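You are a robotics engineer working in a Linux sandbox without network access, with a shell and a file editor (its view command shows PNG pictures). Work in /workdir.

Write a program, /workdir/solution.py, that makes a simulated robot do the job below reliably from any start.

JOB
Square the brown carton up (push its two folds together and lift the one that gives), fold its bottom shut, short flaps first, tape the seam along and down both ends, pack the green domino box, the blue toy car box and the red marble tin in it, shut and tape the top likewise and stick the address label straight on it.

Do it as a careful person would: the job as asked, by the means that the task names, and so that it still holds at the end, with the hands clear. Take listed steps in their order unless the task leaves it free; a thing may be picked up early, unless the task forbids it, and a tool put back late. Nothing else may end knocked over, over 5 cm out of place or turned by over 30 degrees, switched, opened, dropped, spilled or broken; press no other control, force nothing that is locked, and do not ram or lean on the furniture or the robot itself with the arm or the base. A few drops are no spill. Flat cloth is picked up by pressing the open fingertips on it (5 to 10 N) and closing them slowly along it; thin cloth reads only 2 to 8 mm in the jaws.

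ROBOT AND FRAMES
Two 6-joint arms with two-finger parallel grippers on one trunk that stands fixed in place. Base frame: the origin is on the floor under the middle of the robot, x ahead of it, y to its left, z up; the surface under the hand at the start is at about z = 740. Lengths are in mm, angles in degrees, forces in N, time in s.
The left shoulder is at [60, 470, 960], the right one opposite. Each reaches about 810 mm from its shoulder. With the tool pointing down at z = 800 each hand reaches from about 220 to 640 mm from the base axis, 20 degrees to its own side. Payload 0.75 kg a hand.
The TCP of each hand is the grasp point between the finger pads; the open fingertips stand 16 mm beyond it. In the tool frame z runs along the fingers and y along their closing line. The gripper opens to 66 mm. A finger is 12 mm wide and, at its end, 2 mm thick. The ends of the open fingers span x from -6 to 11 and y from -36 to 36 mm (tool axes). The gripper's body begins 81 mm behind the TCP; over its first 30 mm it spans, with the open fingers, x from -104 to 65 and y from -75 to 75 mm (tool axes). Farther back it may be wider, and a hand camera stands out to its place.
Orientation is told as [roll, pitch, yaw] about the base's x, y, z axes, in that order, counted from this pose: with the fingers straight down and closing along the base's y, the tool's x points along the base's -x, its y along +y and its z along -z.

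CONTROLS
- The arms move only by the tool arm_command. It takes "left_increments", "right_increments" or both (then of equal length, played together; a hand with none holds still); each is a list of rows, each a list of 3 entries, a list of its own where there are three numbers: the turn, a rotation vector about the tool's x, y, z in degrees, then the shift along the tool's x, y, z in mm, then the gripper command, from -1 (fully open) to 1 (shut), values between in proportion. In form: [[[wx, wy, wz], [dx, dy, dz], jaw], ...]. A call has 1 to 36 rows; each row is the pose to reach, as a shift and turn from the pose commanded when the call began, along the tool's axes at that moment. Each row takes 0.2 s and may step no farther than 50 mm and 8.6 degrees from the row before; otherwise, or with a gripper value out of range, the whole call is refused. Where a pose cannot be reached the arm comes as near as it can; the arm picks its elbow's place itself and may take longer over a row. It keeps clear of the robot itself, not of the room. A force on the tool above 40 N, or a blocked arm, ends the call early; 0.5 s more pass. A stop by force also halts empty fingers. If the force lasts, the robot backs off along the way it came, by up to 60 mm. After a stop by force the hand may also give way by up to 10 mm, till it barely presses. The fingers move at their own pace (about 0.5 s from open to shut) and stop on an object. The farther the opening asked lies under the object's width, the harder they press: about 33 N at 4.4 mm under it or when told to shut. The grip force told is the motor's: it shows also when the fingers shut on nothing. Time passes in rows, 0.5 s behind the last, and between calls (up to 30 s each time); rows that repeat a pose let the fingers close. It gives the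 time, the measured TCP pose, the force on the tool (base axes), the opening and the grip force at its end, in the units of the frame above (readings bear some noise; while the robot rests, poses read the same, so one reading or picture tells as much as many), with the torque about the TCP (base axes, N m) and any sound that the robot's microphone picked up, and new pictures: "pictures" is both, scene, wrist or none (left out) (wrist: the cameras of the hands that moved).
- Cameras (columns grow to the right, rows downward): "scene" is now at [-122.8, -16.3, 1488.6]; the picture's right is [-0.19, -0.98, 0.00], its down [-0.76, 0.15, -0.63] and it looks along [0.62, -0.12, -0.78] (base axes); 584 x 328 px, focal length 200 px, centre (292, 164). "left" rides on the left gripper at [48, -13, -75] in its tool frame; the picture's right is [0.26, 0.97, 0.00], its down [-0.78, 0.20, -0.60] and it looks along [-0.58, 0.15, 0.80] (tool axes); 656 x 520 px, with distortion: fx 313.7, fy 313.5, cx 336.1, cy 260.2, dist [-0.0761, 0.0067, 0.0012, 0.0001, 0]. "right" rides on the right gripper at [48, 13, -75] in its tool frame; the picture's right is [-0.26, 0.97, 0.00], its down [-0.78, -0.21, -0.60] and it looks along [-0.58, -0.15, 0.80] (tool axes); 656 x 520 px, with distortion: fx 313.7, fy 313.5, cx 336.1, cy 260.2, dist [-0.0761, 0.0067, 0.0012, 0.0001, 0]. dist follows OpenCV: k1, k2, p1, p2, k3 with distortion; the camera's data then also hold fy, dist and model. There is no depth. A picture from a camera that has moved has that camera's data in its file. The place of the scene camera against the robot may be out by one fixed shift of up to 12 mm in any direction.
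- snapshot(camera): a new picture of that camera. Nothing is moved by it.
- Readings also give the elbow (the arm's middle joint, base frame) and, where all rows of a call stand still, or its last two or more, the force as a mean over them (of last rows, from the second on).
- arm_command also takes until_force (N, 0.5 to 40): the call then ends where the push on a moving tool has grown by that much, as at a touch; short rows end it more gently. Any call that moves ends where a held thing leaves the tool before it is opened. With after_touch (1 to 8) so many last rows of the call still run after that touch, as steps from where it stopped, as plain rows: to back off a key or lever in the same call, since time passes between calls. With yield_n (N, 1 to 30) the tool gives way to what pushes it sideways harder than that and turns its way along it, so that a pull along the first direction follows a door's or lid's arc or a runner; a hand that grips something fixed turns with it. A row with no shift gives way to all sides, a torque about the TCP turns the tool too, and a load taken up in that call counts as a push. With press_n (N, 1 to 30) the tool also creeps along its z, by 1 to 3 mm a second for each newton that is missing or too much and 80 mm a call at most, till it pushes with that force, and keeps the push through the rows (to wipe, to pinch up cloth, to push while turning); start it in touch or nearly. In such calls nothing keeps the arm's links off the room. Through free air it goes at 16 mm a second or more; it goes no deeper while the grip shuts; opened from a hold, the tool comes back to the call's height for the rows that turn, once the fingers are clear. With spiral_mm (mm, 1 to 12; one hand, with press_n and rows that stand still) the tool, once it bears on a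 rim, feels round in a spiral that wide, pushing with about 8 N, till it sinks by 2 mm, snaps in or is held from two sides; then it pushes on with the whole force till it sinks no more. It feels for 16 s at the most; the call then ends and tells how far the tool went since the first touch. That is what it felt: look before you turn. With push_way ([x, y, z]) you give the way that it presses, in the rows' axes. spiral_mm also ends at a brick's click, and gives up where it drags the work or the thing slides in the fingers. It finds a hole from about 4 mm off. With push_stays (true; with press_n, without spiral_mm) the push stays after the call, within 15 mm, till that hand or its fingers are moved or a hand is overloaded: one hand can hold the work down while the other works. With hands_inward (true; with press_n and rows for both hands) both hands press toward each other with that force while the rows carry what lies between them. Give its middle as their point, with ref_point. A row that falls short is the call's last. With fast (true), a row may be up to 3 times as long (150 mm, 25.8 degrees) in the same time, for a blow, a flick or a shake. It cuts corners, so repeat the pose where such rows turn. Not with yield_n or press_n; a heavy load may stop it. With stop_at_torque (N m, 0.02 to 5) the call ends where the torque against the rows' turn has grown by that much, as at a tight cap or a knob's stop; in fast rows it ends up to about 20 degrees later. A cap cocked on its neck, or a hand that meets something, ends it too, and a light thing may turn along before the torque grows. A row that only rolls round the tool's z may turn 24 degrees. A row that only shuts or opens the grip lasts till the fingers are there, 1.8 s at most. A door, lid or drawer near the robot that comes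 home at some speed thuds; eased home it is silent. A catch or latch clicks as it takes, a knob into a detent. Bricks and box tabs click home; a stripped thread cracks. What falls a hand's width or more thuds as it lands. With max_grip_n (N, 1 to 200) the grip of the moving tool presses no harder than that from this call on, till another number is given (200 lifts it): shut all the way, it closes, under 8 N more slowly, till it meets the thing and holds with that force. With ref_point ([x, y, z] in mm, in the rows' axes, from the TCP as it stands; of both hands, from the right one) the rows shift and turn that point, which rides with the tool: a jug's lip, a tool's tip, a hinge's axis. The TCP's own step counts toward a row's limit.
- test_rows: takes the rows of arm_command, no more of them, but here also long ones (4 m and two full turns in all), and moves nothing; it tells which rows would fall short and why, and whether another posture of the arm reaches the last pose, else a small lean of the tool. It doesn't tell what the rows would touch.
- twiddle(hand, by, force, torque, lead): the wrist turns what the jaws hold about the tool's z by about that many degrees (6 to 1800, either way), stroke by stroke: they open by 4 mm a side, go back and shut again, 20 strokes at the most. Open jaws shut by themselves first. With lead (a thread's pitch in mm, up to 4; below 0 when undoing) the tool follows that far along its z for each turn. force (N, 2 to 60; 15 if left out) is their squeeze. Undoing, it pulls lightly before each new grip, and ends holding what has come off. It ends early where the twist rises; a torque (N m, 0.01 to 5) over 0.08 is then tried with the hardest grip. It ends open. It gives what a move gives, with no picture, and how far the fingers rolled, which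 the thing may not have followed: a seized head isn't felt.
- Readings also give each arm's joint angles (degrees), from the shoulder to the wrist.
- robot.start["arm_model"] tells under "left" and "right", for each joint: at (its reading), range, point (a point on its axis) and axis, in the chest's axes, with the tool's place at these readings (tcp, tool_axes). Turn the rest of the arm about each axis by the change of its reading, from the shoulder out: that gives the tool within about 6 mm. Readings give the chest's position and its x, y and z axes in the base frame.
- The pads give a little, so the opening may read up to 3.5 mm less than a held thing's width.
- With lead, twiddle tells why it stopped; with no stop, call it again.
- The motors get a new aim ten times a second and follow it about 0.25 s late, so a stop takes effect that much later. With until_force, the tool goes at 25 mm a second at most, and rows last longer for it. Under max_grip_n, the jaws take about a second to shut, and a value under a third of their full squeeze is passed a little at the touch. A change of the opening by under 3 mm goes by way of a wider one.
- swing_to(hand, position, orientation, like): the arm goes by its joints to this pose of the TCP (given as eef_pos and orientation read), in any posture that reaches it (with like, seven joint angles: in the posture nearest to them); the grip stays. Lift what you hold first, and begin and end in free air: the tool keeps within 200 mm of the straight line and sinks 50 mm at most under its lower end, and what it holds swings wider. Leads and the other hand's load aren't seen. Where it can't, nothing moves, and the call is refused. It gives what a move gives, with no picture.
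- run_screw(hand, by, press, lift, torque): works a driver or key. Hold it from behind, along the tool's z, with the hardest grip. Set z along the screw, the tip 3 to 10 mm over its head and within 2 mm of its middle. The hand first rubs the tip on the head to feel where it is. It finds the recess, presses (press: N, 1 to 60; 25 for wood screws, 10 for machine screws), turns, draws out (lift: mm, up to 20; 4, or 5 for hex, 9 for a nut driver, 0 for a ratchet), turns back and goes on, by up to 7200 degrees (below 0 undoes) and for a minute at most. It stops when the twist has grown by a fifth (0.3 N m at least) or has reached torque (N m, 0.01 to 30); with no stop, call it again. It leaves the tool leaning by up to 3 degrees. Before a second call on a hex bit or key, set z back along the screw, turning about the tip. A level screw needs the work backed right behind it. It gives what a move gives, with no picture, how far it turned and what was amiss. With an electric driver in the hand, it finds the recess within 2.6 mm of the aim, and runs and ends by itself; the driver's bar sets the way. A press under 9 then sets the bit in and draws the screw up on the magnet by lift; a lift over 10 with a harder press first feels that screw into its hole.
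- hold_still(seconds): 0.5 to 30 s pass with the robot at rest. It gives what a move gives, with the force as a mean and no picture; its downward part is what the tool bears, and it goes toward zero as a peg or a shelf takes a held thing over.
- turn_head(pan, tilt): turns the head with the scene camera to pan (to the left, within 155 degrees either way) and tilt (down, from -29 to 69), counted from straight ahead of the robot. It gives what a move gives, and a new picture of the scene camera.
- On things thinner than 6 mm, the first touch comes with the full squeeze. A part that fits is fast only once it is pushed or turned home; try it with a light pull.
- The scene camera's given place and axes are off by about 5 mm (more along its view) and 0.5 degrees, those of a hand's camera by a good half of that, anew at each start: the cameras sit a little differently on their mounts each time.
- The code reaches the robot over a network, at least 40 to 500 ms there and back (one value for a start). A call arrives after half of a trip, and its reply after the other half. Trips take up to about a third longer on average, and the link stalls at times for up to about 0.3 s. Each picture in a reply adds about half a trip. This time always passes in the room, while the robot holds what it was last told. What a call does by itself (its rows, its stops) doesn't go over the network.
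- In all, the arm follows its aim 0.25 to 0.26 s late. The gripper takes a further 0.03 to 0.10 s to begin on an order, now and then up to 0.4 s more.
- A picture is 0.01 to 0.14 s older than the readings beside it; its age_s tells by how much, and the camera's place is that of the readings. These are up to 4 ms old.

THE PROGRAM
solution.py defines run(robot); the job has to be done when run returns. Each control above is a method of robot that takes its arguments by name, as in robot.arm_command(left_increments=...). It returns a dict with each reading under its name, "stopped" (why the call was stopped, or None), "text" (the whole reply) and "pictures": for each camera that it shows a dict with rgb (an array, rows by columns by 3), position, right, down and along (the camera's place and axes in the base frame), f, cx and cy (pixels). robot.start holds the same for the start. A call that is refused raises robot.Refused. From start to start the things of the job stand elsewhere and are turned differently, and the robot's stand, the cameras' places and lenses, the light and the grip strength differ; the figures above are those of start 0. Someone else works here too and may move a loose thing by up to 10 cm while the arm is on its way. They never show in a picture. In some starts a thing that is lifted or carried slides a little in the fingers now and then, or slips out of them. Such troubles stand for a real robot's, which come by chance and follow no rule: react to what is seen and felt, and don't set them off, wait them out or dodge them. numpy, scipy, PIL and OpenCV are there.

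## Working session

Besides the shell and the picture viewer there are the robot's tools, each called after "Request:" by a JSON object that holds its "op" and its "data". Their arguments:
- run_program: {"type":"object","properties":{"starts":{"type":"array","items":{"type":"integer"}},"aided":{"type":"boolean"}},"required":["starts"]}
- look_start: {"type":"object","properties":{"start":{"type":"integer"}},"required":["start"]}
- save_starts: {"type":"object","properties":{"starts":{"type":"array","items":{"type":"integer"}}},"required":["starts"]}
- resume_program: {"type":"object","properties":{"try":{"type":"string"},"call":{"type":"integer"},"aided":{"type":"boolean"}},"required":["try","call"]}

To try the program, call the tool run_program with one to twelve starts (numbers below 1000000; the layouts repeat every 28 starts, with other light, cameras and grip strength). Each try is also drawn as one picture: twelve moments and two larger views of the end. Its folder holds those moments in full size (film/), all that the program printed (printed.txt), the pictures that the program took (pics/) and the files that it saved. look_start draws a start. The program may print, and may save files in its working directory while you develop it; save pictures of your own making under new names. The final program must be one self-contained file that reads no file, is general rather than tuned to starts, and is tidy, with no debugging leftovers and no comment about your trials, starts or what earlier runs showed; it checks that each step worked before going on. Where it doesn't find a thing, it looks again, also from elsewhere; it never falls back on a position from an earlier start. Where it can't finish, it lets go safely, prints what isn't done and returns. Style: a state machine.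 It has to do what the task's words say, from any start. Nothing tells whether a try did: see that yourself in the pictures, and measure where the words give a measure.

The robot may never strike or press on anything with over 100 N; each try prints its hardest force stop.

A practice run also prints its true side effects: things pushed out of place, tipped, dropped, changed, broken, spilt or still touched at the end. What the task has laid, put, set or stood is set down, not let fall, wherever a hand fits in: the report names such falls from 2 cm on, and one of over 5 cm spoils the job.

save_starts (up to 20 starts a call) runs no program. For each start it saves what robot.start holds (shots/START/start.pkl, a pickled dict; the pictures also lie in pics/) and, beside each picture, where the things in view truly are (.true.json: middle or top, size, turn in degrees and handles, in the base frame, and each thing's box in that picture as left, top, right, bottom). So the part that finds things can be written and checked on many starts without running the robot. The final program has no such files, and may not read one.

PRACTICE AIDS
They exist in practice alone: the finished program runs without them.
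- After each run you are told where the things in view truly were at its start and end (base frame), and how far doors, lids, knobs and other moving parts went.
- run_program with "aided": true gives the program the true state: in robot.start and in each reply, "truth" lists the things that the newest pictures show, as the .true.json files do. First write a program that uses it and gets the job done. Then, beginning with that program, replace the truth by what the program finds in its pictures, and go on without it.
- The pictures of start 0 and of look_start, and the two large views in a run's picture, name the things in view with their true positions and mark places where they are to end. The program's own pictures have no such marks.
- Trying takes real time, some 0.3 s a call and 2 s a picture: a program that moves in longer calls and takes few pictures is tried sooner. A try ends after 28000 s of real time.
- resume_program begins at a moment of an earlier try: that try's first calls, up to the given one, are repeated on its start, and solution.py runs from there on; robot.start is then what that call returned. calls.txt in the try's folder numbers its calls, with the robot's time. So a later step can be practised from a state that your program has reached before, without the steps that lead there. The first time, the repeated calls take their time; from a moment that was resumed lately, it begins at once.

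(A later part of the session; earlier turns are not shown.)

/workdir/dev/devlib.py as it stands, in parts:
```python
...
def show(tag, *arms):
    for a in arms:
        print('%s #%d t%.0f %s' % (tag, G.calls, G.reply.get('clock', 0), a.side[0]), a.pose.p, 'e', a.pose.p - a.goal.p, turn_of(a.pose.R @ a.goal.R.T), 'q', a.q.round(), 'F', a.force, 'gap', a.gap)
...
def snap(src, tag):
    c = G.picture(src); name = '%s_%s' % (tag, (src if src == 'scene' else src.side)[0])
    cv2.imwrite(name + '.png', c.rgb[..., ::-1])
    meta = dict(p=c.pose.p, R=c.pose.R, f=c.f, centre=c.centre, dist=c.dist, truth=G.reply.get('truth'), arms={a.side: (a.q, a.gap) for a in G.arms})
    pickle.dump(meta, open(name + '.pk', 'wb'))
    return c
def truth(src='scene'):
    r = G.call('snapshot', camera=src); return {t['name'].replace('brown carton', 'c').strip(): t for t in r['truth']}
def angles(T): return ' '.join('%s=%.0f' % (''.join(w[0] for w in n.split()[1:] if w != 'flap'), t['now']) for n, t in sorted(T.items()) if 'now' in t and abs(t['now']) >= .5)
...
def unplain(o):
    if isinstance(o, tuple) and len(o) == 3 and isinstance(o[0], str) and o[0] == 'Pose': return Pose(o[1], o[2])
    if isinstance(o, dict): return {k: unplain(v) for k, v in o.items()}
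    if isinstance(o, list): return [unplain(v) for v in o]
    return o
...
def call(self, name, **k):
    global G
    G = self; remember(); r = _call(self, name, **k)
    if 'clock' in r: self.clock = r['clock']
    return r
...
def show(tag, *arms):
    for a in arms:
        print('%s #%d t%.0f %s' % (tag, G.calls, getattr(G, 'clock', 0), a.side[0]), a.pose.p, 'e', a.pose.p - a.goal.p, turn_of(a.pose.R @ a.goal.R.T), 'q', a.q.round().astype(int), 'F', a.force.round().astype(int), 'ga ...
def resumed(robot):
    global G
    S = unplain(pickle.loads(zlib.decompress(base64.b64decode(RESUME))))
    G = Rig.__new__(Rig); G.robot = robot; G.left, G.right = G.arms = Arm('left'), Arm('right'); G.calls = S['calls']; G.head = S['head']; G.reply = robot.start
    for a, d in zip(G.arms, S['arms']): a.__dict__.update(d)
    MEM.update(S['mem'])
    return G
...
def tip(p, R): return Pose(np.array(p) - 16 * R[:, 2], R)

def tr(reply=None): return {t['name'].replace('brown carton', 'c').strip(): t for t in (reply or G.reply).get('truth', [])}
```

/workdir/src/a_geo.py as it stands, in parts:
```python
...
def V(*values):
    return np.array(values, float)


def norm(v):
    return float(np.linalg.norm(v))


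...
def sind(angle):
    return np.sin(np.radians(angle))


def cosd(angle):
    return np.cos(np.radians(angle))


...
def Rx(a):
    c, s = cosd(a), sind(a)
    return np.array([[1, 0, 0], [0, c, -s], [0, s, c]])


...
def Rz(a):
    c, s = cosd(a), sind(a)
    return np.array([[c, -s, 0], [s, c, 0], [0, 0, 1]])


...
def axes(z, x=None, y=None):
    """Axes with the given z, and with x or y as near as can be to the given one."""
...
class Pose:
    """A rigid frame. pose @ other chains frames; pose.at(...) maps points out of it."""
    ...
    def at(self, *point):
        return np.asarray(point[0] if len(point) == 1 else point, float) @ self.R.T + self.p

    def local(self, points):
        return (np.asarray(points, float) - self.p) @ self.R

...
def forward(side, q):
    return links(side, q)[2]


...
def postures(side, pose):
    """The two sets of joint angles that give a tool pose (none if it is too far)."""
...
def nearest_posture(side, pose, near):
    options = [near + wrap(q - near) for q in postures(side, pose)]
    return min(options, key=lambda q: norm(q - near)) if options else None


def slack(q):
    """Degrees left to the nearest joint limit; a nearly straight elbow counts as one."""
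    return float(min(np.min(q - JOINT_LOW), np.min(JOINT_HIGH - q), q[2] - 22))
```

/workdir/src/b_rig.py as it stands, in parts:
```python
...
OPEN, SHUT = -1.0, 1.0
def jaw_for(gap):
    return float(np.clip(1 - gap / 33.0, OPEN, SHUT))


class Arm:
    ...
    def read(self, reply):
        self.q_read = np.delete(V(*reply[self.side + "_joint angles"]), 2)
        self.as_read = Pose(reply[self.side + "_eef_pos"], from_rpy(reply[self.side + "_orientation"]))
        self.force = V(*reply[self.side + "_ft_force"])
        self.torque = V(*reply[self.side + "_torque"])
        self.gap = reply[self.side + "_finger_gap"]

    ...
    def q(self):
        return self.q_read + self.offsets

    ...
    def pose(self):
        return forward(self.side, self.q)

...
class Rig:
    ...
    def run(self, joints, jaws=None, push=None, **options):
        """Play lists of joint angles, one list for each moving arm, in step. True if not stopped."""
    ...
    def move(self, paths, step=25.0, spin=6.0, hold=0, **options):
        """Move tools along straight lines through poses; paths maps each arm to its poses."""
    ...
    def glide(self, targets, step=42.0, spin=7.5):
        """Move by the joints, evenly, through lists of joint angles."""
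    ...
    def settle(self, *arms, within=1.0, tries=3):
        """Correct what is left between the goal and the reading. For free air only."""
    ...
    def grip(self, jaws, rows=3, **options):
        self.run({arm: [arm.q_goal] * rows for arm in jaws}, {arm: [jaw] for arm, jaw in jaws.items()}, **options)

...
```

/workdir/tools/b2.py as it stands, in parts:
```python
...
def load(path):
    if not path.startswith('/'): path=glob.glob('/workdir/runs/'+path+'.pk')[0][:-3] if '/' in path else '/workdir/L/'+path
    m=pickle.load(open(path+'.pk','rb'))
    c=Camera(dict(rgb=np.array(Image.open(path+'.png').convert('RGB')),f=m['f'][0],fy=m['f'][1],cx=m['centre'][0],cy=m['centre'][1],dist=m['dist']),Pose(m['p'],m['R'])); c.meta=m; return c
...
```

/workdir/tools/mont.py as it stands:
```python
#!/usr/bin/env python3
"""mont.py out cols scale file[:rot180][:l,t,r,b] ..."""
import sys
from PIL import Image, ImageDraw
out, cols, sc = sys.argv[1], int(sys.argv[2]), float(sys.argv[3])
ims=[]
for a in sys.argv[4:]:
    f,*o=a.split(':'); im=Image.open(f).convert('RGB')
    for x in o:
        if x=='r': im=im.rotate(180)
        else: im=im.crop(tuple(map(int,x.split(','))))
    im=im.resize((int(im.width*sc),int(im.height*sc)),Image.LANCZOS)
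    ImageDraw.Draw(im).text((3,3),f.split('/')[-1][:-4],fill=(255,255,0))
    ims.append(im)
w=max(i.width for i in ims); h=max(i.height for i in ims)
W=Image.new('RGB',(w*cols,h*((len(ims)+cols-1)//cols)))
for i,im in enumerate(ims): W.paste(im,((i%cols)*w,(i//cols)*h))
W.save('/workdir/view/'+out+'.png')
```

```bash
cd /workdir; cat > dev/e9.py <<'E'
def main(robot):
    g = resumed(robot); L, R = g.arms
    T = truth(); C = Pose(V(*T['c']['centre'][:2], 740), Rz(-91)); u = C.R[:, 0]
    def rep(tag):
        T = tr(); print(tag, '#%d' % g.calls, 'tip %s %.0f' % (C.local(R.pose.at(0, 0, 16)), C.local(L.pose.at(0, 0, 16))[0]), C.local(T['c']['centre']), T['c']['yaw'], T['c right wall']['now'])
    GAP = 30
    def vb(th, depth, back=0):
        el = np.clip(35 + (th - 20) * .25, 35, 60)            # elevation of the tool
        Rt = axes(C.R @ V(-cosd(el), 0, -sind(el)), x=-C.R[:, 1])
        hinge = V(120 + 170 * cosd(th), 0, 3.5 + 170 * sind(th)); top = hinge[2] + 3.5 - depth
        low = top - GAP * cosd(el)
        corner = hinge + 3.5 * V(sind(th), 0, -cosd(th))
        ul = corner[0] - (corner[2] - low) / np.tan(np.radians(max(th, el + 8)))
        return tip(C.at(ul - GAP / 2 * sind(el) + back, 0, (top + low) / 2), Rt)
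    g.grip({R: jaw_for(GAP)})
    g.move({R: vb(20, -5, 50) + V(0, 0, 60), L: L.goal + 3 * u}); g.move({R: vb(20, -5, 50)}); g.move({R: [vb(20, -5, 5), vb(21, 0)]}, step=5); rep('in'); snap(R, 'a')
    for th in (30, 45, 60, 70, 78):
        g.move({R: vb(th, 1 + th / 40)}, step=6); rep('th %d' % th)
    g.move({L: L.goal - 35 * u + V(0, 0, 5)}, step=8); rep('left back'); g.move({L: L.goal - 20 * u + V(0, 0, 100)}); g.glide({L: V(30, 0, 90, 0, 90, 30)}); rep('left away')
    th0 = 78
    for top in (105, 115, 125, 135):
        g.move({R: [vb(th, 4) for th in np.linspace(th0, top, 12)]}, step=8); rep('top %d' % top)
        if abs(tr()['c right wall']['now'] - top) > 12: break
        g.move({R: vb(top, -3)}, step=3); rep('  eased')
        for th in range(top - 10, 74, -10):
            g.move({R: vb(th, -3)}, step=8); rep('  back %d' % th); th0 = th
            if tr()['c right wall']['now'] > th + 6: break
        if tr()["c right wall"]["now"] < th0 + 6: g.move({R: vb(th0, 4)}, step=3); continue
        g.move({R: R.goal + V(0, 0, 15)}); th0 = tr()['c right wall']['now']; C = Pose(V(*tr()['c']['centre'][:2], 740), C.R); g.move({R: vb(th0, -10)}); g.move({R: vb(th0, 3)}, step=3)
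    snap('scene', 'b')
E
tools/mk e9.py 015 32
```

```text
015_start7
built 18:27:54
```

Request:
{"op": "resume_program", "data": {"try": "015_start7", "call": 32, "aided": true}}

```text
start 7: the program ran to its end; ended at 93 s after 16 calls; force stops 0; side effects: carton right is still touched; carton back is still touched; picture: runs/020_start7/film.png
truly, at the start (base frame, mm): brown carton middle [426.0, -65.0, 742.0], turned -90.0 degrees; green domino box middle [370.0, 183.0, 758.0], turned 28.0 degrees; brown carton inside top [381.0, -65.0, 828.0], turned -90.0 degrees; blue toy car box middle [471.0, 357.0, 760.0], turned -71.0 degrees; red marble tin middle [294.0, -446.0, 766.0], turned -81.0 degrees; address label middle [579.0, 170.0, 815.0], turned -119.0 degrees; brown carton front bottom flap middle [332.0, -65.0, 742.0], turned to 0.0 degrees (shut 90.0, open 0.0); brown carton left bottom flap middle [336.0, -29.0, 749.0], turned to 0.0 degrees (shut 90.0, open 0.0); brown carton back bottom flap middle [332.0, -234.0, 752.0], turned to 0.0 degrees (shut 90.0, open 0.0); brown carton left wall middle [426.0, -30.0, 749.0], turned to 2.0 degrees (shut 90.0, open 0.0); brown carton back wall middle [425.0, -235.0, 752.0], turned to 178.0 degrees (shut 90.0, open 0.0); brown carton front top flap middle [520.0, -65.0, 742.0], turned to 0.0 degrees (shut 90.0, open 0.0); brown carton left top flap middle [516.0, -30.0, 749.0], turned to 0.0 degrees (shut 90.0, open 0.0); brown carton back top flap middle [519.0, -235.0, 752.0], turned to 0.0 degrees (shut 90.0, open 0.0); label feeder middle [607.0, 154.0, 777.0], turned -119.0 degrees; red tape gun middle [521.0, -446.0, 769.0], turned -10.0 degrees
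truly, at the end (base frame, mm): brown carton middle [426.0, -5.0, 742.0], turned -92.0 degrees; green domino box middle [369.0, 186.0, 758.0], turned 30.0 degrees; blue toy car box middle [471.0, 357.0, 760.0], turned -71.0 degrees; red marble tin middle [294.0, -446.0, 766.0], turned -81.0 degrees; address label middle [579.0, 170.0, 815.0], turned -119.0 degrees; brown carton right wall middle [423.0, -135.0, 828.0], turned to 84.3 degrees (shut 90.0, open 0.0); brown carton back wall middle [427.0, -21.0, 915.0], turned to 95.7 degrees (shut 90.0, open 0.0); brown carton right top flap middle [513.0, -137.0, 828.0], turned to -0.0 degrees (shut 90.0, open 0.0); brown carton right bottom flap middle [333.0, -132.0, 829.0], turned to -0.0 degrees (shut 90.0, open 0.0); brown carton back top flap middle [521.0, -24.0, 914.0], turned to 0.0 degrees (shut 90.0, open 0.0); brown carton back bottom flap middle [333.0, -19.0, 916.0], turned to 0.0 degrees (shut 90.0, open 0.0); brown carton front top flap middle [520.0, -7.0, 742.0], turned to 0.6 degrees (shut 90.0, open 0.0); brown carton front bottom flap middle [332.0, -2.0, 743.0], turned to 0.3 degrees (shut 90.0, open 0.0); brown carton left wall middle [430.0, 109.0, 829.0], turned to 84.3 degrees (shut 90.0, open 0.0); brown carton left top flap middle [520.0, 104.0, 828.0], turned to 3.0 degrees (shut 90.0, open 0.0); brown carton left bottom flap middle [340.0, 111.0, 829.0], turned to 0.0 degrees (shut 90.0, open 0.0)
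truly, parts that move: brown carton front bottom flap turns from 90 (shut) to 0 (open) degrees: 0 at the start, 0 to 0.3 on the way, 0.3 at the end; brown carton left bottom flap turns from 90 (shut) to 0 (open) degrees: 0 at the start, 0 to 0 on the way, 0 at the end; brown carton back bottom flap turns from 90 (shut) to 0 (open) degrees: 0 at the start, 0 to 0 on the way, 0 at the end; brown carton left wall turns from 90 (shut) to 0 (open) degrees: 2 at the start, 2 to 84.3 on the way, 84.3 at the end; brown carton back wall turns from 90 (shut) to 0 (open) degrees: 178 at the start, 95.7 to 178 on the way, 95.7 at the end; brown carton front top flap turns from 90 (shut) to 0 (open) degrees: 0 at the start, 0 to 0.6 on the way, 0.6 at the end; brown carton left top flap turns from 90 (shut) to 0 (open) degrees: 0 at the start, 0 to 3 on the way, 3 at the end; brown carton back top flap turns from 90 (shut) to 0 (open) degrees: 0 at the start, 0 to 0 on the way, 0 at the end
```

```bash
cd /workdir; tools/last 260
```

```text
18:29:06
/workdir/runs/020_start7
in #37 tip [254.5   3.1  59. ] -120 [1. 0. 2.] -91.0 20.3
th 30 #39 tip [243.2   2.   78.6] -120 [2. 0. 2.] -91.0 28.5
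th 45 #40 tip [221.1   4.7 115.4] -120 [3.  1.1 5. ] -90.0 40.6
th 60 #41 tip [199.5   9.  146.5] -121 [ 2.9  3.1 11. ] -89.0 48.3
th 70 #42 tip [173.4   8.7 161. ] -121 [ 3.9  3.1 10. ] -89.0 60.9
  #43 stopped in row 4 (right hand): the held thing left the tool; the commanded pose is now the measured one
th 78 #43 tip [147.4   4.3 167.2] -121 [6.  2.1 2. ] -90.0 78.6
left back #44 tip [147.9   4.4 167.3] -158 [-37.    2.4  11. ] -90.0 57.7
left away #46 tip [147.9   4.4 167.3] -356 [-53.1   3.1  16. ] -90.0 48.4
top 105 #47 tip [ 67.    2.  166.6] -357 [-59.  -0.   2.] -92.0 84.0
```

```bash
cd /workdir; python3 - <<'E'
s=open('dev/e9.py').read()
a=s.index("    GAP = 30"); b=s.index("    g.move({L: L.goal - 35")
s=s[:a]+'''    def vb(th, depth, back=0):
        el = np.interp(th, (20, 78, 90, 135), (28, 45, 45, 56))
        Rt = axes(C.R @ V(-cosd(el), 0, -sind(el)), x=-C.R[:, 1])
        r = (170 * sind(th) + 3.5 - depth - 66 * cosd(el) + 3.5 * cosd(th)) / sind(th) if th >= 78 else np.interp(th, (20, 78), (152, 122))
        low = V(120 + r * cosd(th) + 3.5 * sind(th) + back, 0, 3.5 + r * sind(th) - 3.5 * cosd(th) - np.interp(th, (20, 36), (6, 0)))
        return tip(C.at(low + 33 * V(-sind(el), 0, cosd(el))), Rt)
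    g.grip({R: OPEN})
    g.move({R: vb(20, -5, 50) + V(0, 0, 60), L: L.goal + 3 * u}); g.move({R: vb(20, -5, 50)}); g.move({R: [vb(20, -5, 5), vb(21, 0)]}, step=5); rep('in'); snap(R, 'a')
    for th in (30, 45, 60, 70, 78):
        g.move({R: vb(th, 4)}, step=6); rep('th %d' % th)
'''+s[b:]
open('dev/e9.py','w').write(s)
E
tools/mk e9.py 015 32
```

```text
015_start7
built 18:29:50
```

Request:
{"op": "resume_program", "data": {"try": "015_start7", "call": 32, "aided": true}}

```text
start 7: the program ran to its end; ended at 93 s after 16 calls; force stops 1, the hardest at 40 N; side effects: carton right is still touched; carton back is still touched; picture: runs/021_start7/film.png
truly, at the start (base frame, mm): brown carton middle [426.0, -65.0, 742.0], turned -90.0 degrees; green domino box middle [370.0, 183.0, 758.0], turned 28.0 degrees; brown carton inside top [381.0, -65.0, 828.0], turned -90.0 degrees; blue toy car box middle [471.0, 357.0, 760.0], turned -71.0 degrees; red marble tin middle [294.0, -446.0, 766.0], turned -81.0 degrees; address label middle [579.0, 170.0, 815.0], turned -119.0 degrees; brown carton front bottom flap middle [332.0, -65.0, 742.0], turned to 0.0 degrees (shut 90.0, open 0.0); brown carton left bottom flap middle [336.0, -29.0, 749.0], turned to 0.0 degrees (shut 90.0, open 0.0); brown carton back bottom flap middle [332.0, -234.0, 752.0], turned to 0.0 degrees (shut 90.0, open 0.0); brown carton left wall middle [426.0, -30.0, 749.0], turned to 2.0 degrees (shut 90.0, open 0.0); brown carton back wall middle [425.0, -235.0, 752.0], turned to 178.0 degrees (shut 90.0, open 0.0); brown carton front top flap middle [520.0, -65.0, 742.0], turned to 0.0 degrees (shut 90.0, open 0.0); brown carton left top flap middle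 [516.0, -30.0, 749.0], turned to 0.0 degrees (shut 90.0, open 0.0); brown carton back top flap middle [519.0, -235.0, 752.0], turned to 0.0 degrees (shut 90.0, open 0.0); label feeder middle [607.0, 154.0, 777.0], turned -119.0 degrees; red tape gun middle [521.0, -446.0, 769.0], turned -10.0 degrees
truly, at the end (base frame, mm): brown carton middle [424.0, -1.0, 755.0], turned -91.0 degrees; green domino box middle [364.0, 201.0, 758.0], turned 39.0 degrees; blue toy car box middle [471.0, 357.0, 760.0], turned -71.0 degrees; red marble tin middle [294.0, -446.0, 766.0], turned -81.0 degrees; address label middle [580.0, 172.0, 815.0], turned -120.0 degrees; brown carton right wall middle [422.0, -158.0, 846.0], turned to 58.8 degrees (shut 90.0, open 0.0); brown carton back wall middle [425.0, -73.0, 913.0], turned to 121.2 degrees (shut 90.0, open 0.0); brown carton right top flap middle [512.0, -160.0, 844.0], turned to -0.0 degrees (shut 90.0, open 0.0); brown carton right bottom flap middle [332.0, -156.0, 847.0], turned to -0.0 degrees (shut 90.0, open 0.0); brown carton back top flap middle [519.0, -75.0, 911.0], turned to 0.0 degrees (shut 90.0, open 0.0); brown carton back bottom flap middle [331.0, -71.0, 914.0], turned to 0.0 degrees (shut 90.0, open 0.0); brown carton front top flap middle [518.0, -3.0, 754.0], turned to 0.9 degrees (shut 90.0, open 0.0); brown carton front bottom flap middle [330.0, 1.0, 757.0], turned to 0.3 degrees (shut 90.0, open 0.0); brown carton left wall middle [427.0, 84.0, 822.0], turned to 58.8 degrees (shut 90.0, open 0.0); brown carton left top flap middle [516.0, 81.0, 820.0], turned to 2.2 degrees (shut 90.0, open 0.0); brown carton left bottom flap middle [337.0, 86.0, 823.0], turned to 0.0 degrees (shut 90.0, open 0.0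)
truly, parts that move: brown carton front bottom flap turns from 90 (shut) to 0 (open) degrees: 0 at the start, 0 to 0.3 on the way, 0.3 at the end; brown carton left bottom flap turns from 90 (shut) to 0 (open) degrees: 0 at the start, 0 to 0 on the way, 0 at the end; brown carton back bottom flap turns from 90 (shut) to 0 (open) degrees: 0 at the start, 0 to 0 on the way, 0 at the end; brown carton left wall turns from 90 (shut) to 0 (open) degrees: 2 at the start, 2 to 79.1 on the way, 58.8 at the end; brown carton back wall turns from 90 (shut) to 0 (open) degrees: 178 at the start, 100.9 to 178 on the way, 121.2 at the end; brown carton front top flap turns from 90 (shut) to 0 (open) degrees: 0 at the start, 0 to 0.9 on the way, 0.9 at the end; brown carton left top flap turns from 90 (shut) to 0 (open) degrees: 0 at the start, 0 to 2.2 on the way, 2.2 at the end; brown carton back top flap turns from 90 (shut) to 0 (open) degrees: 0 at the start, 0 to 0 on the way, 0 at the end
```

```bash
cd /workdir; tools/last 260
```

```text
18:30:46
/workdir/runs/021_start7
in #37 tip [248.    2.1  79.6] -120 [2. 0. 2.] -91.0 20.6
th 30 #39 tip [234.2   1.2  99.8] -120 [2. 0. 2.] -91.0 29.9
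th 45 #40 tip [203.6   3.  126.8] -120 [3.  1.1 2. ] -90.0 46.0
th 60 #41 tip [171.2   2.5 141.2] -120 [5.  1.1 2. ] -90.0 61.0
th 70 #42 tip [146.9   2.6 147.7] -120 [5.  1.1 2. ] -90.0 71.8
th 78 #43 tip [130.6   5.7 150.5] -120 [6.  2.1 2. ] -90.0 79.1
left back #44 tip [127.    3.1 147.7] -155 [-30.   -0.5   6. ] -90.0 61.2
left away #46 tip [126.2   3.  147.4] -352 [-54.    0.1  13. ] -90.0 45.7
  #47 stopped in row 12 (right hand): the force on the tool passed its limit at 40 N (the readings are from after the stop); the commanded pose is now the measured one
top 105 #47 tip [ 85.1   9.9 158.4] -353 [-63.   -2.1  15. ] -91.0 59.1
```

```bash
cd /workdir; python3 - <<'E'
s=open('dev/e9.py').read()
a=s.index("    for th in (30, 45"); b=s.index("    th0 = 78")
s=s[:a]+'''    LR = axes(C.R @ V(sind(46), 0, -cosd(46)), x=-C.R[:, 1]); C0 = C
    print([postures('left', tip(C.at(-50, 0, 4), LR @ Rz(k)))[0] for k in (0, 180)], L.q)
    L0 = L.goal; Lt = L0.at(0, 0, 16)
    for th, s, k in ((30, 50, 0), (45, 100, 0), (60, 100, 1), (75, 100, 1), (88, 100, 1)):
        C = C0 + s * u
        g.move({R: vb(th, 4), L: tip(C.at(-124, 0, 4), LR) if k else L0 + s * u}, step=6, spin=5); rep('th %d' % th)
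    g.run({R: [R.q_goal] * 2}, push={R: V(0, 0, -3)}); rep('press'); snap('scene', 'a')
    g.move({L: L.goal - 35 * u + V(0, 0, 5)}, step=8); rep('left back'); g.move({L: L.goal - 20 * u + V(0, 0, 100)}); g.glide({L: V(30, 0, 90, 0, 90, 30)}); rep('left away')
    if tr()['c right wall']['now'] < 80: return
'''+s[b:].replace("th0 = 78","th0 = 88").replace("vb(top, -3)}, step=3","vb(top, -3)}, step=3, push={R: V(0, 0, 0)}").replace("12)]}, step=8)","12)]}, step=8, push={R: V(0, 0, -3)})")
open('dev/e9.py','w').write(s)
E
tools/mk e9.py 015 32
```

```text
015_start7
built 18:31:53
```

Request:
{"op": "resume_program", "data": {"try": "015_start7", "call": 32, "aided": true}}

```text
start 7: the program ran to its end; ended at 92 s after 16 calls; force stops 0; side effects: none; picture: runs/022_start7/film.png
truly, at the start (base frame, mm): brown carton middle [426.0, -65.0, 742.0], turned -90.0 degrees; green domino box middle [370.0, 183.0, 758.0], turned 28.0 degrees; brown carton inside top [381.0, -65.0, 828.0], turned -90.0 degrees; blue toy car box middle [471.0, 357.0, 760.0], turned -71.0 degrees; red marble tin middle [294.0, -446.0, 766.0], turned -81.0 degrees; address label middle [579.0, 170.0, 815.0], turned -119.0 degrees; brown carton front bottom flap middle [332.0, -65.0, 742.0], turned to 0.0 degrees (shut 90.0, open 0.0); brown carton left bottom flap middle [336.0, -29.0, 749.0], turned to 0.0 degrees (shut 90.0, open 0.0); brown carton back bottom flap middle [332.0, -234.0, 752.0], turned to 0.0 degrees (shut 90.0, open 0.0); brown carton left wall middle [426.0, -30.0, 749.0], turned to 2.0 degrees (shut 90.0, open 0.0); brown carton back wall middle [425.0, -235.0, 752.0], turned to 178.0 degrees (shut 90.0, open 0.0); brown carton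 front top flap middle [520.0, -65.0, 742.0], turned to 0.0 degrees (shut 90.0, open 0.0); brown carton left top flap middle [516.0, -30.0, 749.0], turned to 0.0 degrees (shut 90.0, open 0.0); brown carton back top flap middle [519.0, -235.0, 752.0], turned to 0.0 degrees (shut 90.0, open 0.0); label feeder middle [607.0, 154.0, 777.0], turned -119.0 degrees; red tape gun middle [521.0, -446.0, 769.0], turned -10.0 degrees
truly, at the end (base frame, mm): brown carton middle [404.0, -51.0, 742.0], turned -85.0 degrees; green domino box middle [370.0, 183.0, 758.0], turned 28.0 degrees; brown carton inside top [359.0, -55.0, 828.0], turned -85.0 degrees; blue toy car box middle [471.0, 357.0, 760.0], turned -71.0 degrees; red marble tin middle [294.0, -446.0, 766.0], turned -81.0 degrees; address label middle [579.0, 170.0, 815.0], turned -119.0 degrees; brown carton back wall middle [417.0, -202.0, 822.0], turned to 153.3 degrees (shut 90.0, open 0.0); brown carton right wall middle [421.0, -247.0, 780.0], turned to 26.7 degrees (shut 90.0, open 0.0); brown carton back top flap middle [510.0, -194.0, 822.0], turned to 0.3 degrees (shut 90.0, open 0.0); brown carton back bottom flap middle [323.0, -210.0, 822.0], turned to 0.1 degrees (shut 90.0, open 0.0); brown carton right top flap middle [510.0, -239.0, 780.0], turned to -0.2 degrees (shut 90.0, open 0.0); brown carton right bottom flap middle [331.0, -254.0, 780.0], turned to 0.0 degrees (shut 90.0, open 0.0); red tape gun middle [521.0, -446.0, 769.0], turned -10.0 degrees; brown carton front top flap middle [497.0, -43.0, 742.0], turned to 1.0 degrees (shut 90.0, open 0.0); brown carton front bottom flap middle [310.0, -59.0, 742.0], turned to 0.9 degrees (shut 90.0, open 0.0); brown carton left wall middle [400.0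, -6.0, 784.0], turned to 26.7 degrees (shut 90.0, open 0.0)
truly, parts that move: brown carton front bottom flap turns from 90 (shut) to 0 (open) degrees: 0 at the start, 0 to 0.9 on the way, 0.9 at the end; brown carton left bottom flap turns from 90 (shut) to 0 (open) degrees: 0 at the start, 0 to 0 on the way, 0 at the end; brown carton back bottom flap turns from 90 (shut) to 0 (open) degrees: 0 at the start, 0 to 0.1 on the way, 0.1 at the end; brown carton left wall turns from 90 (shut) to 0 (open) degrees: 2 at the start, 2 to 85.3 on the way, 26.7 at the end; brown carton back wall turns from 90 (shut) to 0 (open) degrees: 178 at the start, 94.7 to 178 on the way, 153.3 at the end; brown carton front top flap turns from 90 (shut) to 0 (open) degrees: 0 at the start, 0 to 1 on the way, 1 at the end; brown carton left top flap turns from 90 (shut) to 0 (open) degrees: 0 at the start, 0 to 0 on the way, 0 at the end; brown carton back top flap turns from 90 (shut) to 0 (open) degrees: 0 at the start, 0 to 0.3 on the way, 0.3 at the end
```

```bash
cd /workdir; tools/last 260
```

```text
18:32:39
/workdir/runs/022_start7
in #37 tip [248.5   2.1  79.1] -120 [2. 0. 2.] -91.0 20.5
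[array([ 41.7,  52. ,  80.7,  70.6,  35.3, -15.5]), array([ 41.7,  52. ,  80.7,  70.6,  35.3, 164.5])] [  35.6   45.3   93.9   73.8   36.7 -115.5]
th 30 #39 tip [233.4   0.8 101.5] -121 [ 2.  -0.1  2. ] -91.0 30.4
th 45 #40 tip [204.4   1.3 127.1] -122 [1.  0.8 2. ] -91.0 45.4
th 60 #41 tip [170.9   1.1 140.5] -126 [-4.   1.7  3. ] -91.0 56.0
th 75 #42 tip [135.3   2.6 146.9] -126 [-4.   2.7  2. ] -91.0 72.7
th 88 #43 tip [110.    5.6 155.3] -127 [-4.   3.7  4. ] -90.0 83.7
press #44 tip [107.7   5.  155.5] -127 [-4.   3.7  4. ] -90.0 85.3
left back #46 tip [106.1   4.5 155.9] -161 [-39.    2.1   8. ] -90.0 66.9
  #48 heard: thud
left away #48 tip [105.1   4.8 156.2] -453 [-112.6  -21.2    2. ] -85.0 26.7
```

```bash
cd /workdir; cat > tools/errs.py <<'E'
exec(open('/workdir/tools/b2.py').read())
H=pickle.load(open(glob.glob('/workdir/runs/%s*/hist.pk'%sys.argv[1])[0],'rb')); k0,k1=int(sys.argv[3]),int(sys.argv[4])
for k,S in H.items():
    if not k0<=k<=k1: continue
    a=unplain(S)['arms'][sys.argv[2]=='r']; q=a['q_read']+a['offsets']; qa=nearest_posture(a['side'],a['aim'],a['q_read'])
    print(k,q.round().astype(int),'err',q-a['q_goal'],'lag',a['q_read']-qa,'play',a['play'],'dp',forward(a['side'],q).p-forward(a['side'],a['q_goal']).p,'F',a['force'].round().astype(int))
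E
python3 tools/errs.py 022 r 35 48
```

```text
35 [-13  24 117  63  76 -50] err [-0.2  0.  -0.3 -0.3  0.2  0. ] lag [ 0.2  0.3 -0.4 -0.6  0.2 -0.3] play [-1.   1.   1.   1.  -0.6  1. ] dp [ 1.  -1.9  0.6] F [1 0 2]
36 [-13  33 116  65  72 -59] err [-0.2 -0.2 -0.4 -0.3  0.1  0.2] lag [ 0.2  0.1  0.4 -0.6  0.2  0.5] play [-1.  1. -1.  1. -1. -1.] dp [ 2.3 -2.3  1.5] F [-5  2  3]
37 [ -5  32 118  72  67 -58] err [-0.2 -0.2 -0.2 -0.1 -0.   0. ] lag [-0.2  2.2 -0.3 -0.4  0.1 -0.3] play [ 1. -1.  1.  1. -1.  1.] dp [ 2.  -1.5  1.2] F [ 4 -2 -4]
38 [ -5  32 118  72  67 -58] err [-0.2 -0.2 -0.2 -0.1 -0.   0. ] lag [-0.2  2.2 -0.3 -0.4  0.1 -0.3] play [ 1. -1.  1.  1. -1.  1.] dp [ 2.  -1.5  1.2] F [ 4 -2 -4]
39 [-10  28 118  65  70 -53] err [-0.2 -0.  -0.3 -0.3  0.4  0.4] lag [ 0.2  2.3  0.5 -0.1 -0.3  0.1] play [-1. -1. -1. -1.  1.  1.] dp [ 0.8 -1.5  1.5] F [-2  2 -4]
40 [-12  22 117  58  71 -47] err [-0.5  0.2 -0.3 -0.1  0.4 -0.3] lag [-0.1  2.4  0.5  0.1 -0.3 -0.6] play [-1. -1. -1. -1.  1.  1.] dp [ 1.2 -2.8  0.7] F [ 0  1 -4]
41 [ -5  17 118  57  65 -39] err [-0.3 -0.2  0.  -0.4 -0.3 -0.1] lag [-0.3  2.   0.1 -0.2 -0.2 -0.4] play [ 1.  -1.   0.7 -1.  -1.   1. ] dp [ 1.  -3.2 -0.2] F [ 3 -2 -3]
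42 [  3  14 117  56  60 -31] err [-0.4 -0.3  0.   0.1 -0.3 -0.4] lag [-0.4  1.9  0.9  0.3 -0.1 -0.7] play [ 1. -1. -1. -1. -1.  1.] dp [ 2.3 -3.   1.3] F [ 0 -3 -2]
43 [  7  14 115  56  57 -26] err [-0.8 -0.7 -0.4 -0.4 -0.1  0.5] lag [-0.8  1.5  0.5 -0.7  0.1  0.2] play [ 1.  -1.  -1.   0.9 -1.   1. ] dp [ 5.2 -5.6  5.8] F [-1 -5 -1]
44 [  7  14 115  56  57 -26] err [-0.4 -0.7 -0.5 -0.5 -0.2  0.3] lag [-0.4  1.2  0.2 -0.6  0.1 -0. ] play [ 1.  -1.  -1.   0.9 -1.   1. ] dp [ 4.6 -3.3  6. ] F [-1 -2 -1]
45 [  7  14 115  56  57 -26] err [-0.4 -0.7 -0.5 -0.5 -0.2  0.3] lag [-0.4  1.2  0.2 -0.6  0.1 -0. ] play [ 1.  -1.  -1.   0.9 -1.   1. ] dp [ 4.6 -3.3  6. ] F [-1 -2 -1]
46 [  8  14 115  56  57 -26] err [-0.2 -0.7 -0.5 -0.3 -0.2  0.3] lag [-0.2  1.2  0.2 -0.4  0.1 -0. ] play [ 1.  -1.  -1.   0.9 -1.   1. ] dp [ 4.2 -1.7  6.3] F [ 1 -1  0]
47 [  7  14 115  56  57 -26] err [-0.5 -0.7 -0.5 -0.1 -0.2  0.3] lag [-0.5  1.2  0.2 -0.2  0.1 -0. ] play [ 1.  -1.  -1.   0.9 -1.   1. ] dp [ 5.5 -3.2  6.7] F [ 1 -3  0]
48 [  8  14 115  56  57 -26] err [-0.1 -0.7 -0.5 -0.1 -0.3  0.3] lag [-0.1  1.2  0.2 -0.2 -0.  -0. ] play [ 1.  -1.  -1.   0.9 -1.   1. ] dp [ 4.5 -0.8  6.6] F [ 0 -1 -1]
```

```bash
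cd /workdir; python3 - <<'E'
s=open('dev/e9.py').read()
s=s.replace("g.run({R: [R.q_goal] * 2}, push={R: V(0, 0, -3)}); rep('press')","g.settle(R); rep('settled'); g.move({R: vb(90, 11)}, step=3); rep('press')")
s=s.replace("C.at(-124, 0, 4), LR","C.at(-120, 0, 4), LR").replace("[vb(th, 4) for th in np.linspace(th0, top, 12)]}, step=8, push={R: V(0, 0, -3)}","[vb(th, np.interp(th, (90, 115), (11, 6))) for th in np.linspace(th0, top, 12)]}, step=8")
s=s.replace("g.move({R: vb(th0, 4)}, step=3); continue","g.move({R: vb(th0, 10)}, step=3); continue").replace("vb(th0, 3)","vb(th0, 10)").replace("th0 = 88","th0 = 90").replace("range(top - 10, 74, -10)","range(top - 10, 84, -10)")
open('dev/e9.py','w').write(s)
E
tools/mk e9.py 015 32
```

```text
015_start7
built 18:33:30
```

Request:
{"op": "resume_program", "data": {"try": "015_start7", "call": 32, "aided": true}}

```text
start 7: the program ran to its end; ended at 155 s after 50 calls; force stops 0; side effects: carton right is still touched; carton back is still touched; picture: runs/023_start7/film.png
truly, at the start (base frame, mm): brown carton middle [426.0, -65.0, 742.0], turned -90.0 degrees; green domino box middle [370.0, 183.0, 758.0], turned 28.0 degrees; brown carton inside top [381.0, -65.0, 828.0], turned -90.0 degrees; blue toy car box middle [471.0, 357.0, 760.0], turned -71.0 degrees; red marble tin middle [294.0, -446.0, 766.0], turned -81.0 degrees; address label middle [579.0, 170.0, 815.0], turned -119.0 degrees; brown carton front bottom flap middle [332.0, -65.0, 742.0], turned to 0.0 degrees (shut 90.0, open 0.0); brown carton left bottom flap middle [336.0, -29.0, 749.0], turned to 0.0 degrees (shut 90.0, open 0.0); brown carton back bottom flap middle [332.0, -234.0, 752.0], turned to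 0.0 degrees (shut 90.0, open 0.0); brown carton left wall middle [426.0, -30.0, 749.0], turned to 2.0 degrees (shut 90.0, open 0.0); brown carton back wall middle [425.0, -235.0, 752.0], turned to 178.0 degrees (shut 90.0, open 0.0); brown carton front top flap middle [520.0, -65.0, 742.0], turned to 0.0 degrees (shut 90.0, open 0.0); brown carton left top flap middle [516.0, -30.0, 749.0], turned to 0.0 degrees (shut 90.0, open 0.0); brown carton back top flap middle [519.0, -235.0, 752.0], turned to 0.0 degrees (shut 90.0, open 0.0); label feeder middle [607.0, 154.0, 777.0], turned -119.0 degrees; red tape gun middle [521.0, -446.0, 769.0], turned -10.0 degrees
truly, at the end (base frame, mm): brown carton middle [430.0, -160.0, 742.0], turned -91.0 degrees; green domino box middle [370.0, 183.0, 758.0], turned 28.0 degrees; blue toy car box middle [471.0, 357.0, 760.0], turned -71.0 degrees; red marble tin middle [294.0, -446.0, 766.0], turned -81.0 degrees; address label middle [579.0, 170.0, 815.0], turned -119.0 degrees; brown carton right wall middle [427.0, -278.0, 829.0], turned to 92.8 degrees (shut 90.0, open 0.0); brown carton back wall middle [430.0, -152.0, 915.0], turned to 87.2 degrees (shut 90.0, open 0.0); brown carton right bottom flap middle [337.0, -276.0, 828.0], turned to -0.0 degrees (shut 90.0, open 0.0); brown carton right top flap middle [517.0, -280.0, 828.0], turned to -0.0 degrees (shut 90.0, open 0.0); brown carton back bottom flap middle [336.0, -149.0, 915.0], turned to 0.0 degrees (shut 90.0, open 0.0); brown carton back top flap middle [524.0, -154.0, 915.0], turned to 0.0 degrees (shut 90.0, open 0.0); brown carton front bottom flap middle [336.0, -158.0, 742.0], turned to 0.9 degrees (shut 90.0, open 0.0); brown carton front top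 flap middle [524.0, -162.0, 742.0], turned to 0.1 degrees (shut 90.0, open 0.0); brown carton left wall middle [433.0, -34.0, 828.0], turned to 92.8 degrees (shut 90.0, open 0.0); red tape gun middle [521.0, -446.0, 769.0], turned -10.0 degrees; brown carton left bottom flap middle [343.0, -32.0, 829.0], turned to 0.0 degrees (shut 90.0, open 0.0)
truly, parts that move: brown carton front bottom flap turns from 90 (shut) to 0 (open) degrees: 0 at the start, 0 to 1 on the way, 0.9 at the end; brown carton left bottom flap turns from 90 (shut) to 0 (open) degrees: 0 at the start, 0 to 0 on the way, 0 at the end; brown carton back bottom flap turns from 90 (shut) to 0 (open) degrees: 0 at the start, 0 to 0 on the way, 0 at the end; brown carton left wall turns from 90 (shut) to 0 (open) degrees: 2 at the start, 2 to 135 on the way, 92.8 at the end; brown carton back wall turns from 90 (shut) to 0 (open) degrees: 178 at the start, 45 to 178 on the way, 87.2 at the end; brown carton front top flap turns from 90 (shut) to 0 (open) degrees: 0 at the start, 0 to 0.1 on the way, 0.1 at the end; brown carton left top flap turns from 90 (shut) to 0 (open) degrees: 0 at the start, 0 to 0 on the way, 0 at the end; brown carton back top flap turns from 90 (shut) to 0 (open) degrees: 0 at the start, 0 to 0 on the way, 0 at the end
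```

```bash
cd /workdir; tools/last 260
```

```text
18:35:19
/workdir/runs/023_start7
in #37 tip [248.3   1.9  78.2] -121 [1. 0. 2.] -91.0 20.2
[array([ 41.7,  52. ,  80.7,  70.6,  35.3, -15.5]), array([ 41.7,  52. ,  80.7,  70.6,  35.3, 164.5])] [  35.5   45.3   93.8   73.4   36.8 -114.6]
th 30 #39 tip [233.4   1.  100.8] -121 [ 2.  -0.1  2. ] -91.0 30.3
th 45 #40 tip [204.8   1.8 127.8] -123 [1.  0.8 2. ] -91.0 44.8
th 60 #41 tip [170.5  -0.7 140.2] -122 [1.  0.8 3. ] -91.0 58.2
th 75 #42 tip [136.1   3.2 147. ] -122 [1.  1.8 2. ] -91.0 74.4
th 88 #43 tip [111.5   6.1 156.1] -122 [0.9 3.8 4. ] -90.0 85.0
settled #46 tip [101.8   0.8 152.3] -122 [1.  1.8 2. ] -91.0 90.6
press #47 tip [ 97.1   1.2 152.6] -122 [1.  1.8 2. ] -91.0 92.8
left back #49 tip [ 96.4   1.3 152.4] -155 [1.  1.8 2. ] -91.0 92.7
left away #51 tip [ 95.7   0.9 152.4] -452 [1.  1.8 2. ] -91.0 92.9
top 105 #52 tip [ 61.7   1.8 146.7] -455 [-1.   2.7  2. ] -91.0 106.9
  eased #53 tip [ 64.3  -2.1 149.7] -455 [-1.   1.7  3. ] -91.0 106.2
  back 95 #54 tip [ 87.6  -2.6 153.1] -455 [-1.   1.7  3. ] -91.0 97.8
  back 85 #55 tip [110.4  -2.5 154.2] -456 [-1.   1.7  3. ] -91.0 89.9
top 115 #57 tip [ 40.4  -0.1 137.7] -456 [-1.   1.7  2. ] -91.0 117.0
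  eased #58 tip [ 42.1  -3.2 139.1] -456 [ 0.  -0.3  2. ] -91.0 116.6
  back 105 #59 tip [ 63.9  -3.8 147.1] -456 [ 0.  -0.3  2. ] -91.0 107.9
  back 95 #60 tip [ 87.5  -3.8 152.3] -456 [ 0.  -0.3  2. ] -91.0 98.9
  back 85 #61 tip [110.2  -3.7 153.6] -456 [ 0.  -0.3  2. ] -91.0 85.6
top 125 #63 tip [ 19.9   3.3 130.5] -456 [-11.1   7.6   2. ] -91.0 122.4
  eased #64 tip [ 23.4  -4.1 122.8] -456 [2.  2.8 2. ] -92.0 127.6
  back 115 #65 tip [ 41.7  -4.4 137.5] -456 [-0.1  3.7  2. ] -91.0 117.6
  back 105 #66 tip [ 63.9  -5.  146.3] -456 [-0.1  3.7  2. ] -91.0 108.7
  back 95 #67 tip [ 87.1  -4.4 151.7] -456 [-0.1  3.7  2. ] -91.0 100.1
  back 85 #68 tip [108.3  -4.2 153.5] -456 [-0.1  3.7  2. ] -91.0 92.4
top 135 #72 tip [ 14.8   1.8 108. ] -455 [2.9 6.1 2. ] -91.0 135.0
  eased #73 tip [  8.1  -3.2 109.3] -455 [-2.1  3.   2. ] -91.0 134.9
  back 125 #74 tip [ 22.1  -5.1 122.9] -455 [-3.1  2.9  2. ] -91.0 127.2
  back 115 #75 tip [ 42.3  -4.7 136.7] -455 [-3.1  2.9  2. ] -91.0 117.9
  back 105 #76 tip [ 64.1  -3.6 146.5] -455 [-3.1  2.9  2. ] -91.0 109.1
  back 95 #77 tip [ 86.6  -4.  151.6] -455 [-3.1  2.9  2. ] -91.0 100.6
  back 85 #78 tip [109.4  -3.6 153.2] -455 [-3.1  2.9  2. ] -91.0 92.9
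```

```bash
cd /workdir; cat >> dev/devlib.py <<'E'
def cpose():
    T = tr(); return Pose(V(*T['c']['centre'][:2], 740), Rz(T['c']['yaw']))
def rep(tag):
    T = tr(); print(tag, '#%d' % G.calls, T['c']['centre'] if 'c' in T else '', [T['c'].get(k) for k in ('yaw', 'tilt')] if 'c' in T else '', angles(T))
def goto(arm, P, up=0):
    qs = [q for q in postures(arm.side, P + V(0, 0, up)) if slack(q) > 2]
    return min(qs, key=lambda q: norm(q - arm.q_goal))
E
cat > dev/e10.py <<'E'
def main(robot):
    g = resumed(robot); L, R = g.arms
    truth(); C = cpose(); u = C.R[:, 0]
    g.move({R: R.goal + 12 * u + V(0, 0, 14)}, step=3); rep('off'); g.move({R: R.goal + 50 * u + V(0, 0, 30)}); g.call('hold_still', seconds=8); rep('rest')
    truth(); C = cpose(); u = C.R[:, 0]
    B = Pose(C.at(0, -18, 88), C.R)
    def hand(s, B, out, tilt):   # s=-1 left
        return tip(B.at(s * (123.75 + out + 6 * sind(tilt)), 0, 0), axes(B.R @ V(-s * cosd(tilt), 0, -sind(tilt)), x=B.R @ V(0, 0, -1)))
    both = lambda B, out, tilt: {L: hand(-1, B, out, tilt), R: hand(1, B, out, tilt)}
    g.grip({L: jaw_for(40), R: jaw_for(40)})
    P = both(B, 30, 30)
    print([postures(a.side, P[a]) for a in g.arms], [postures(a.side, p) for a, p in both(Pose(B.p + V(0, 0, 66), B.R @ Rx(-90)), 0, 0).items()])
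    g.move({R: R.goal + V(0, -30, 50)})
    g.glide({a: [q for q in postures(a.side, P[a] + V(0, 0, 120))][0] for a in g.arms}); g.move(P); g.settle(L, R); show('beside', L, R)
    g.move(both(B, 0, 30), step=5); g.run({L: [L.q_goal] * 3, R: [R.q_goal] * 3}, push={L: 8 * u, R: -8 * u}); rep('squeezed'); show('', L, R)
    g.move(both(B + V(0, 0, 70), 0, 0), step=10, spin=4); rep('up')
    path = [both(Pose(B.p + V(0, 0, 70 + 40 * min(1, a / 30)), B.R @ Rx(-a)), 0, 0) for a in range(10, 91, 10)]
    g.move({a: [p[a] for p in path] for a in g.arms}, spin=5); rep('turned'); show('', L, R); snap('scene', 'a')
    B2 = Pose(B.p + V(0, 0, 64), B.R @ Rx(-90))
    g.move(both(B2, 0, 0), step=6); rep('down'); show('', L, R)
    g.run({L: [L.q_goal] * 2, R: [R.q_goal] * 2}, push={L: 0 * u, R: 0 * u}); g.move(both(B2, 40, 0), step=8); rep('free'); snap('scene', 'b'); snap(L, 'b'); snap(R, 'b')
    print(tr())
E
tools/mk e10.py 023 78
```

```text
023_start7
built 18:37:57
```

Request:
{"op": "resume_program", "data": {"try": "023_start7", "call": 78, "aided": true}}

```text
start 7: the program ran to its end; ended at 193 s after 23 calls; force stops 0; side effects: none; picture: runs/024_start7/film.png
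truly, at the start (base frame, mm): brown carton middle [426.0, -65.0, 742.0], turned -90.0 degrees; green domino box middle [370.0, 183.0, 758.0], turned 28.0 degrees; brown carton inside top [381.0, -65.0, 828.0], turned -90.0 degrees; blue toy car box middle [471.0, 357.0, 760.0], turned -71.0 degrees; red marble tin middle [294.0, -446.0, 766.0], turned -81.0 degrees; address label middle [579.0, 170.0, 815.0], turned -119.0 degrees; brown carton front bottom flap middle [332.0, -65.0, 742.0], turned to 0.0 degrees (shut 90.0, open 0.0); brown carton left bottom flap middle [336.0, -29.0, 749.0], turned to 0.0 degrees (shut 90.0, open 0.0); brown carton back bottom flap middle [332.0, -234.0, 752.0], turned to 0.0 degrees (shut 90.0, open 0.0); brown carton left wall middle [426.0, -30.0, 749.0], turned to 2.0 degrees (shut 90.0, open 0.0); brown carton back wall middle [425.0, -235.0, 752.0], turned to 178.0 degrees (shut 90.0, open 0.0); brown carton front top flap middle [520.0, -65.0, 742.0], turned to 0.0 degrees (shut 90.0, open 0.0); brown carton left top flap middle [516.0, -30.0, 749.0], turned to 0.0 degrees (shut 90.0, open 0.0); brown carton back top flap middle [519.0, -235.0, 752.0], turned to 0.0 degrees (shut 90.0, open 0.0); label feeder middle [607.0, 154.0, 777.0], turned -119.0 degrees; red tape gun middle [521.0, -446.0, 769.0], turned -10.0 degrees
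truly, at the end (base frame, mm): brown carton middle [324.0, -158.0, 876.0], turned -91.0 degrees; green domino box middle [370.0, 183.0, 758.0], turned 28.0 degrees; blue toy car box middle [471.0, 357.0, 760.0], turned -71.0 degrees; red marble tin middle [294.0, -446.0, 766.0], turned -81.0 degrees; address label middle [579.0, 170.0, 815.0], turned -119.0 degrees; brown carton right wall middle [408.0, -282.0, 876.0], turned to 90.1 degrees (shut 90.0, open 0.0); brown carton left wall middle [414.0, -38.0, 876.0], turned to 90.1 degrees (shut 90.0, open 0.0); brown carton right bottom flap middle [408.0, -282.0, 966.0], turned to -0.0 degrees (shut 90.0, open 0.0); brown carton left bottom flap middle [414.0, -38.0, 966.0], turned to 0.0 degrees (shut 90.0, open 0.0); brown carton left top flap middle [414.0, -38.0, 787.0], turned to 0.0 degrees (shut 90.0, open 0.0); brown carton right top flap middle [408.0, -282.0, 787.0], turned to -0.0 degrees (shut 90.0, open 0.0); brown carton back wall middle [498.0, -162.0, 876.0], turned to 89.9 degrees (shut 90.0, open 0.0); brown carton front bottom flap middle [325.0, -158.0, 970.0], turned to 0.8 degrees (shut 90.0, open 0.0); brown carton back bottom flap middle [498.0, -162.0, 970.0], turned to 0.0 degrees (shut 90.0, open 0.0); red tape gun middle [521.0, -446.0, 769.0], turned -10.0 degrees; brown carton front top flap middle [324.0, -158.0, 783.0], turned to -0.0 degrees (shut 90.0, open 0.0)
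truly, parts that move: brown carton front bottom flap turns from 90 (shut) to 0 (open) degrees: 0 at the start, 0 to 0.9 on the way, 0.8 at the end; brown carton left bottom flap turns from 90 (shut) to 0 (open) degrees: 0 at the start, 0 to 0 on the way, 0 at the end; brown carton back bottom flap turns from 90 (shut) to 0 (open) degrees: 0 at the start, 0 to 0 on the way, 0 at the end; brown carton left wall turns from 90 (shut) to 0 (open) degrees: 2 at the start, 2 to 135 on the way, 90.1 at the end; brown carton back wall turns from 90 (shut) to 0 (open) degrees: 178 at the start, 45 to 178 on the way, 89.9 at the end; brown carton front top flap turns from 90 (shut) to 0 (open) degrees: 0 at the start, 0 to 0.2 on the way, -0 at the end; brown carton left top flap turns from 90 (shut) to 0 (open) degrees: 0 at the start, 0 to 0 on the way, 0 at the end; brown carton back top flap turns from 90 (shut) to 0 (open) degrees: 0 at the start, 0 to 2.5 on the way, 2.2 at the end
```

```bash
cd /workdir; tools/last 330;  python3 tools/mont.py a 2 2 L/a_s.png:150,20,450,230 L/b_s.png:150,20,450,230
```

```text
18:39:45
/workdir/runs/024_start7
off #80 [427.0, -161.0, 742.0] [-91.0, 0] bw=93 fb=1 lw=87 rw=87
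rest #82 [427.0, -161.0, 742.0] [-91.0, 0] bw=93 fb=1 lw=87 rw=87
[[array([  39. ,   41.2,   93.3,   91.4,   43.1, -124.6]), array([ 39. ,  41.2,  93.3, -88.6, -43.1,  55.4])], [array([  -5.7,   28.3,  121.8,   70.2,   66.6, -147.2]), array([  -5.7,   28.3,  121.8, -109.8,  -66.6,   32.8])]] [[array([ 39.4,  47.3,  91.4, 120.7,  65.8, -55.4]), array([ 39.4,  47.3,  91.4, -59.3, -65.8, 124.6])]
beside #90 t175 l [410.8  10.  834.5] e [-1.1  0.1 -1.5] [ 0.1 -0.1 -0.1] q [  39   41   94   92   43 -125] F [ 6 -3 -5] gap 40.2
beside #90 t175 r [ 407.1 -331.   837.1] e [1.1 0.2 1.1] [ 0.3 -0.3 -0. ] q [  -6   28  122   70   67 -147] F [ 0  1 -4] gap 40.0
squeezed #92 [427.0, -159.0, 742.0] [-91.0, 0] bw=92 fb=1 lw=88 rw=88
 #92 t178 l [411.8 -21.  837.8] e [ 0.4 -0.9  1.8] [ 0.1 -0.5 -0. ] q [  42   44   88   90   41 -120] F [-4 10  4] gap 40.1
 #92 t178 r [ 407.2 -300.7  835.9] e [ 0.7  0.6 -0.1] [-0.2  0.2 -0.2] q [  -1   28  122   74   64 -146] F [ 2 -8 -3] gap 40.0
up #93 [426.0, -158.0, 809.0] [-91.0, 1] bw=92 fb=1 lw=88 rw=88
turned #94 [322.0, -156.0, 922.0] [-92.0, 91] bw=91 fb=1 lw=89 rw=89
 #94 t186 l [413.4 -18.8 935.9] e [ 1.9  2.2 -2.1] [ 0.5 -0.1  0.5] q [ 39  41  93 119  63 -51] F [ 4  3 -3] gap 40.2
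 #94 t186 r [ 407.1 -301.7  938.3] e [ 0.6 -1.3  0.3] [ 0.3  0.1 -0.2] q [ -5  28 122  87  92 -60] F [ 2 -6 -5] gap 40.5
down #96 [323.0, -158.0, 876.0] [-91.0, 90] bt=2 bw=90 fb=1 lw=90 rw=90
 #96 t189 l [414.1 -19.  893.4] e [2.7 2.  1.4] [ 0.1 -0.7  0.3] q [ 39  47  91 121  66 -56] F [-4 12  3] gap 40.2
 #96 t189 r [ 407.7 -300.6  892.9] e [ 1.2 -0.2  0.9] [ 0.1 -0.5  0.1] q [ -5  36 120  86  92 -67] F [-6 -8  6] gap 40.6
free #98 [324.0, -158.0, 876.0] [-91.0, 90] bt=2 bw=90 fb=1 lw=90 rw=90
{'c': {'name': 'brown carton', 'centre': [324.0, -158.0, 876.0], 'size': [240.0, 101.0, 4.0], 'yaw': -91.0, 'tilt': 90, 'foot_top_z': [826.0, 927.0]}, 'green domino box': {'name': 'green domino box', 'centre': [370.0, 183.0, 758.0], 'size': [140.0, 50.0, 36.0], 'yaw': 28.0, 'tilt': 0, 'foot_top_z': [740.0, 776.0]}, 'blue toy car
```

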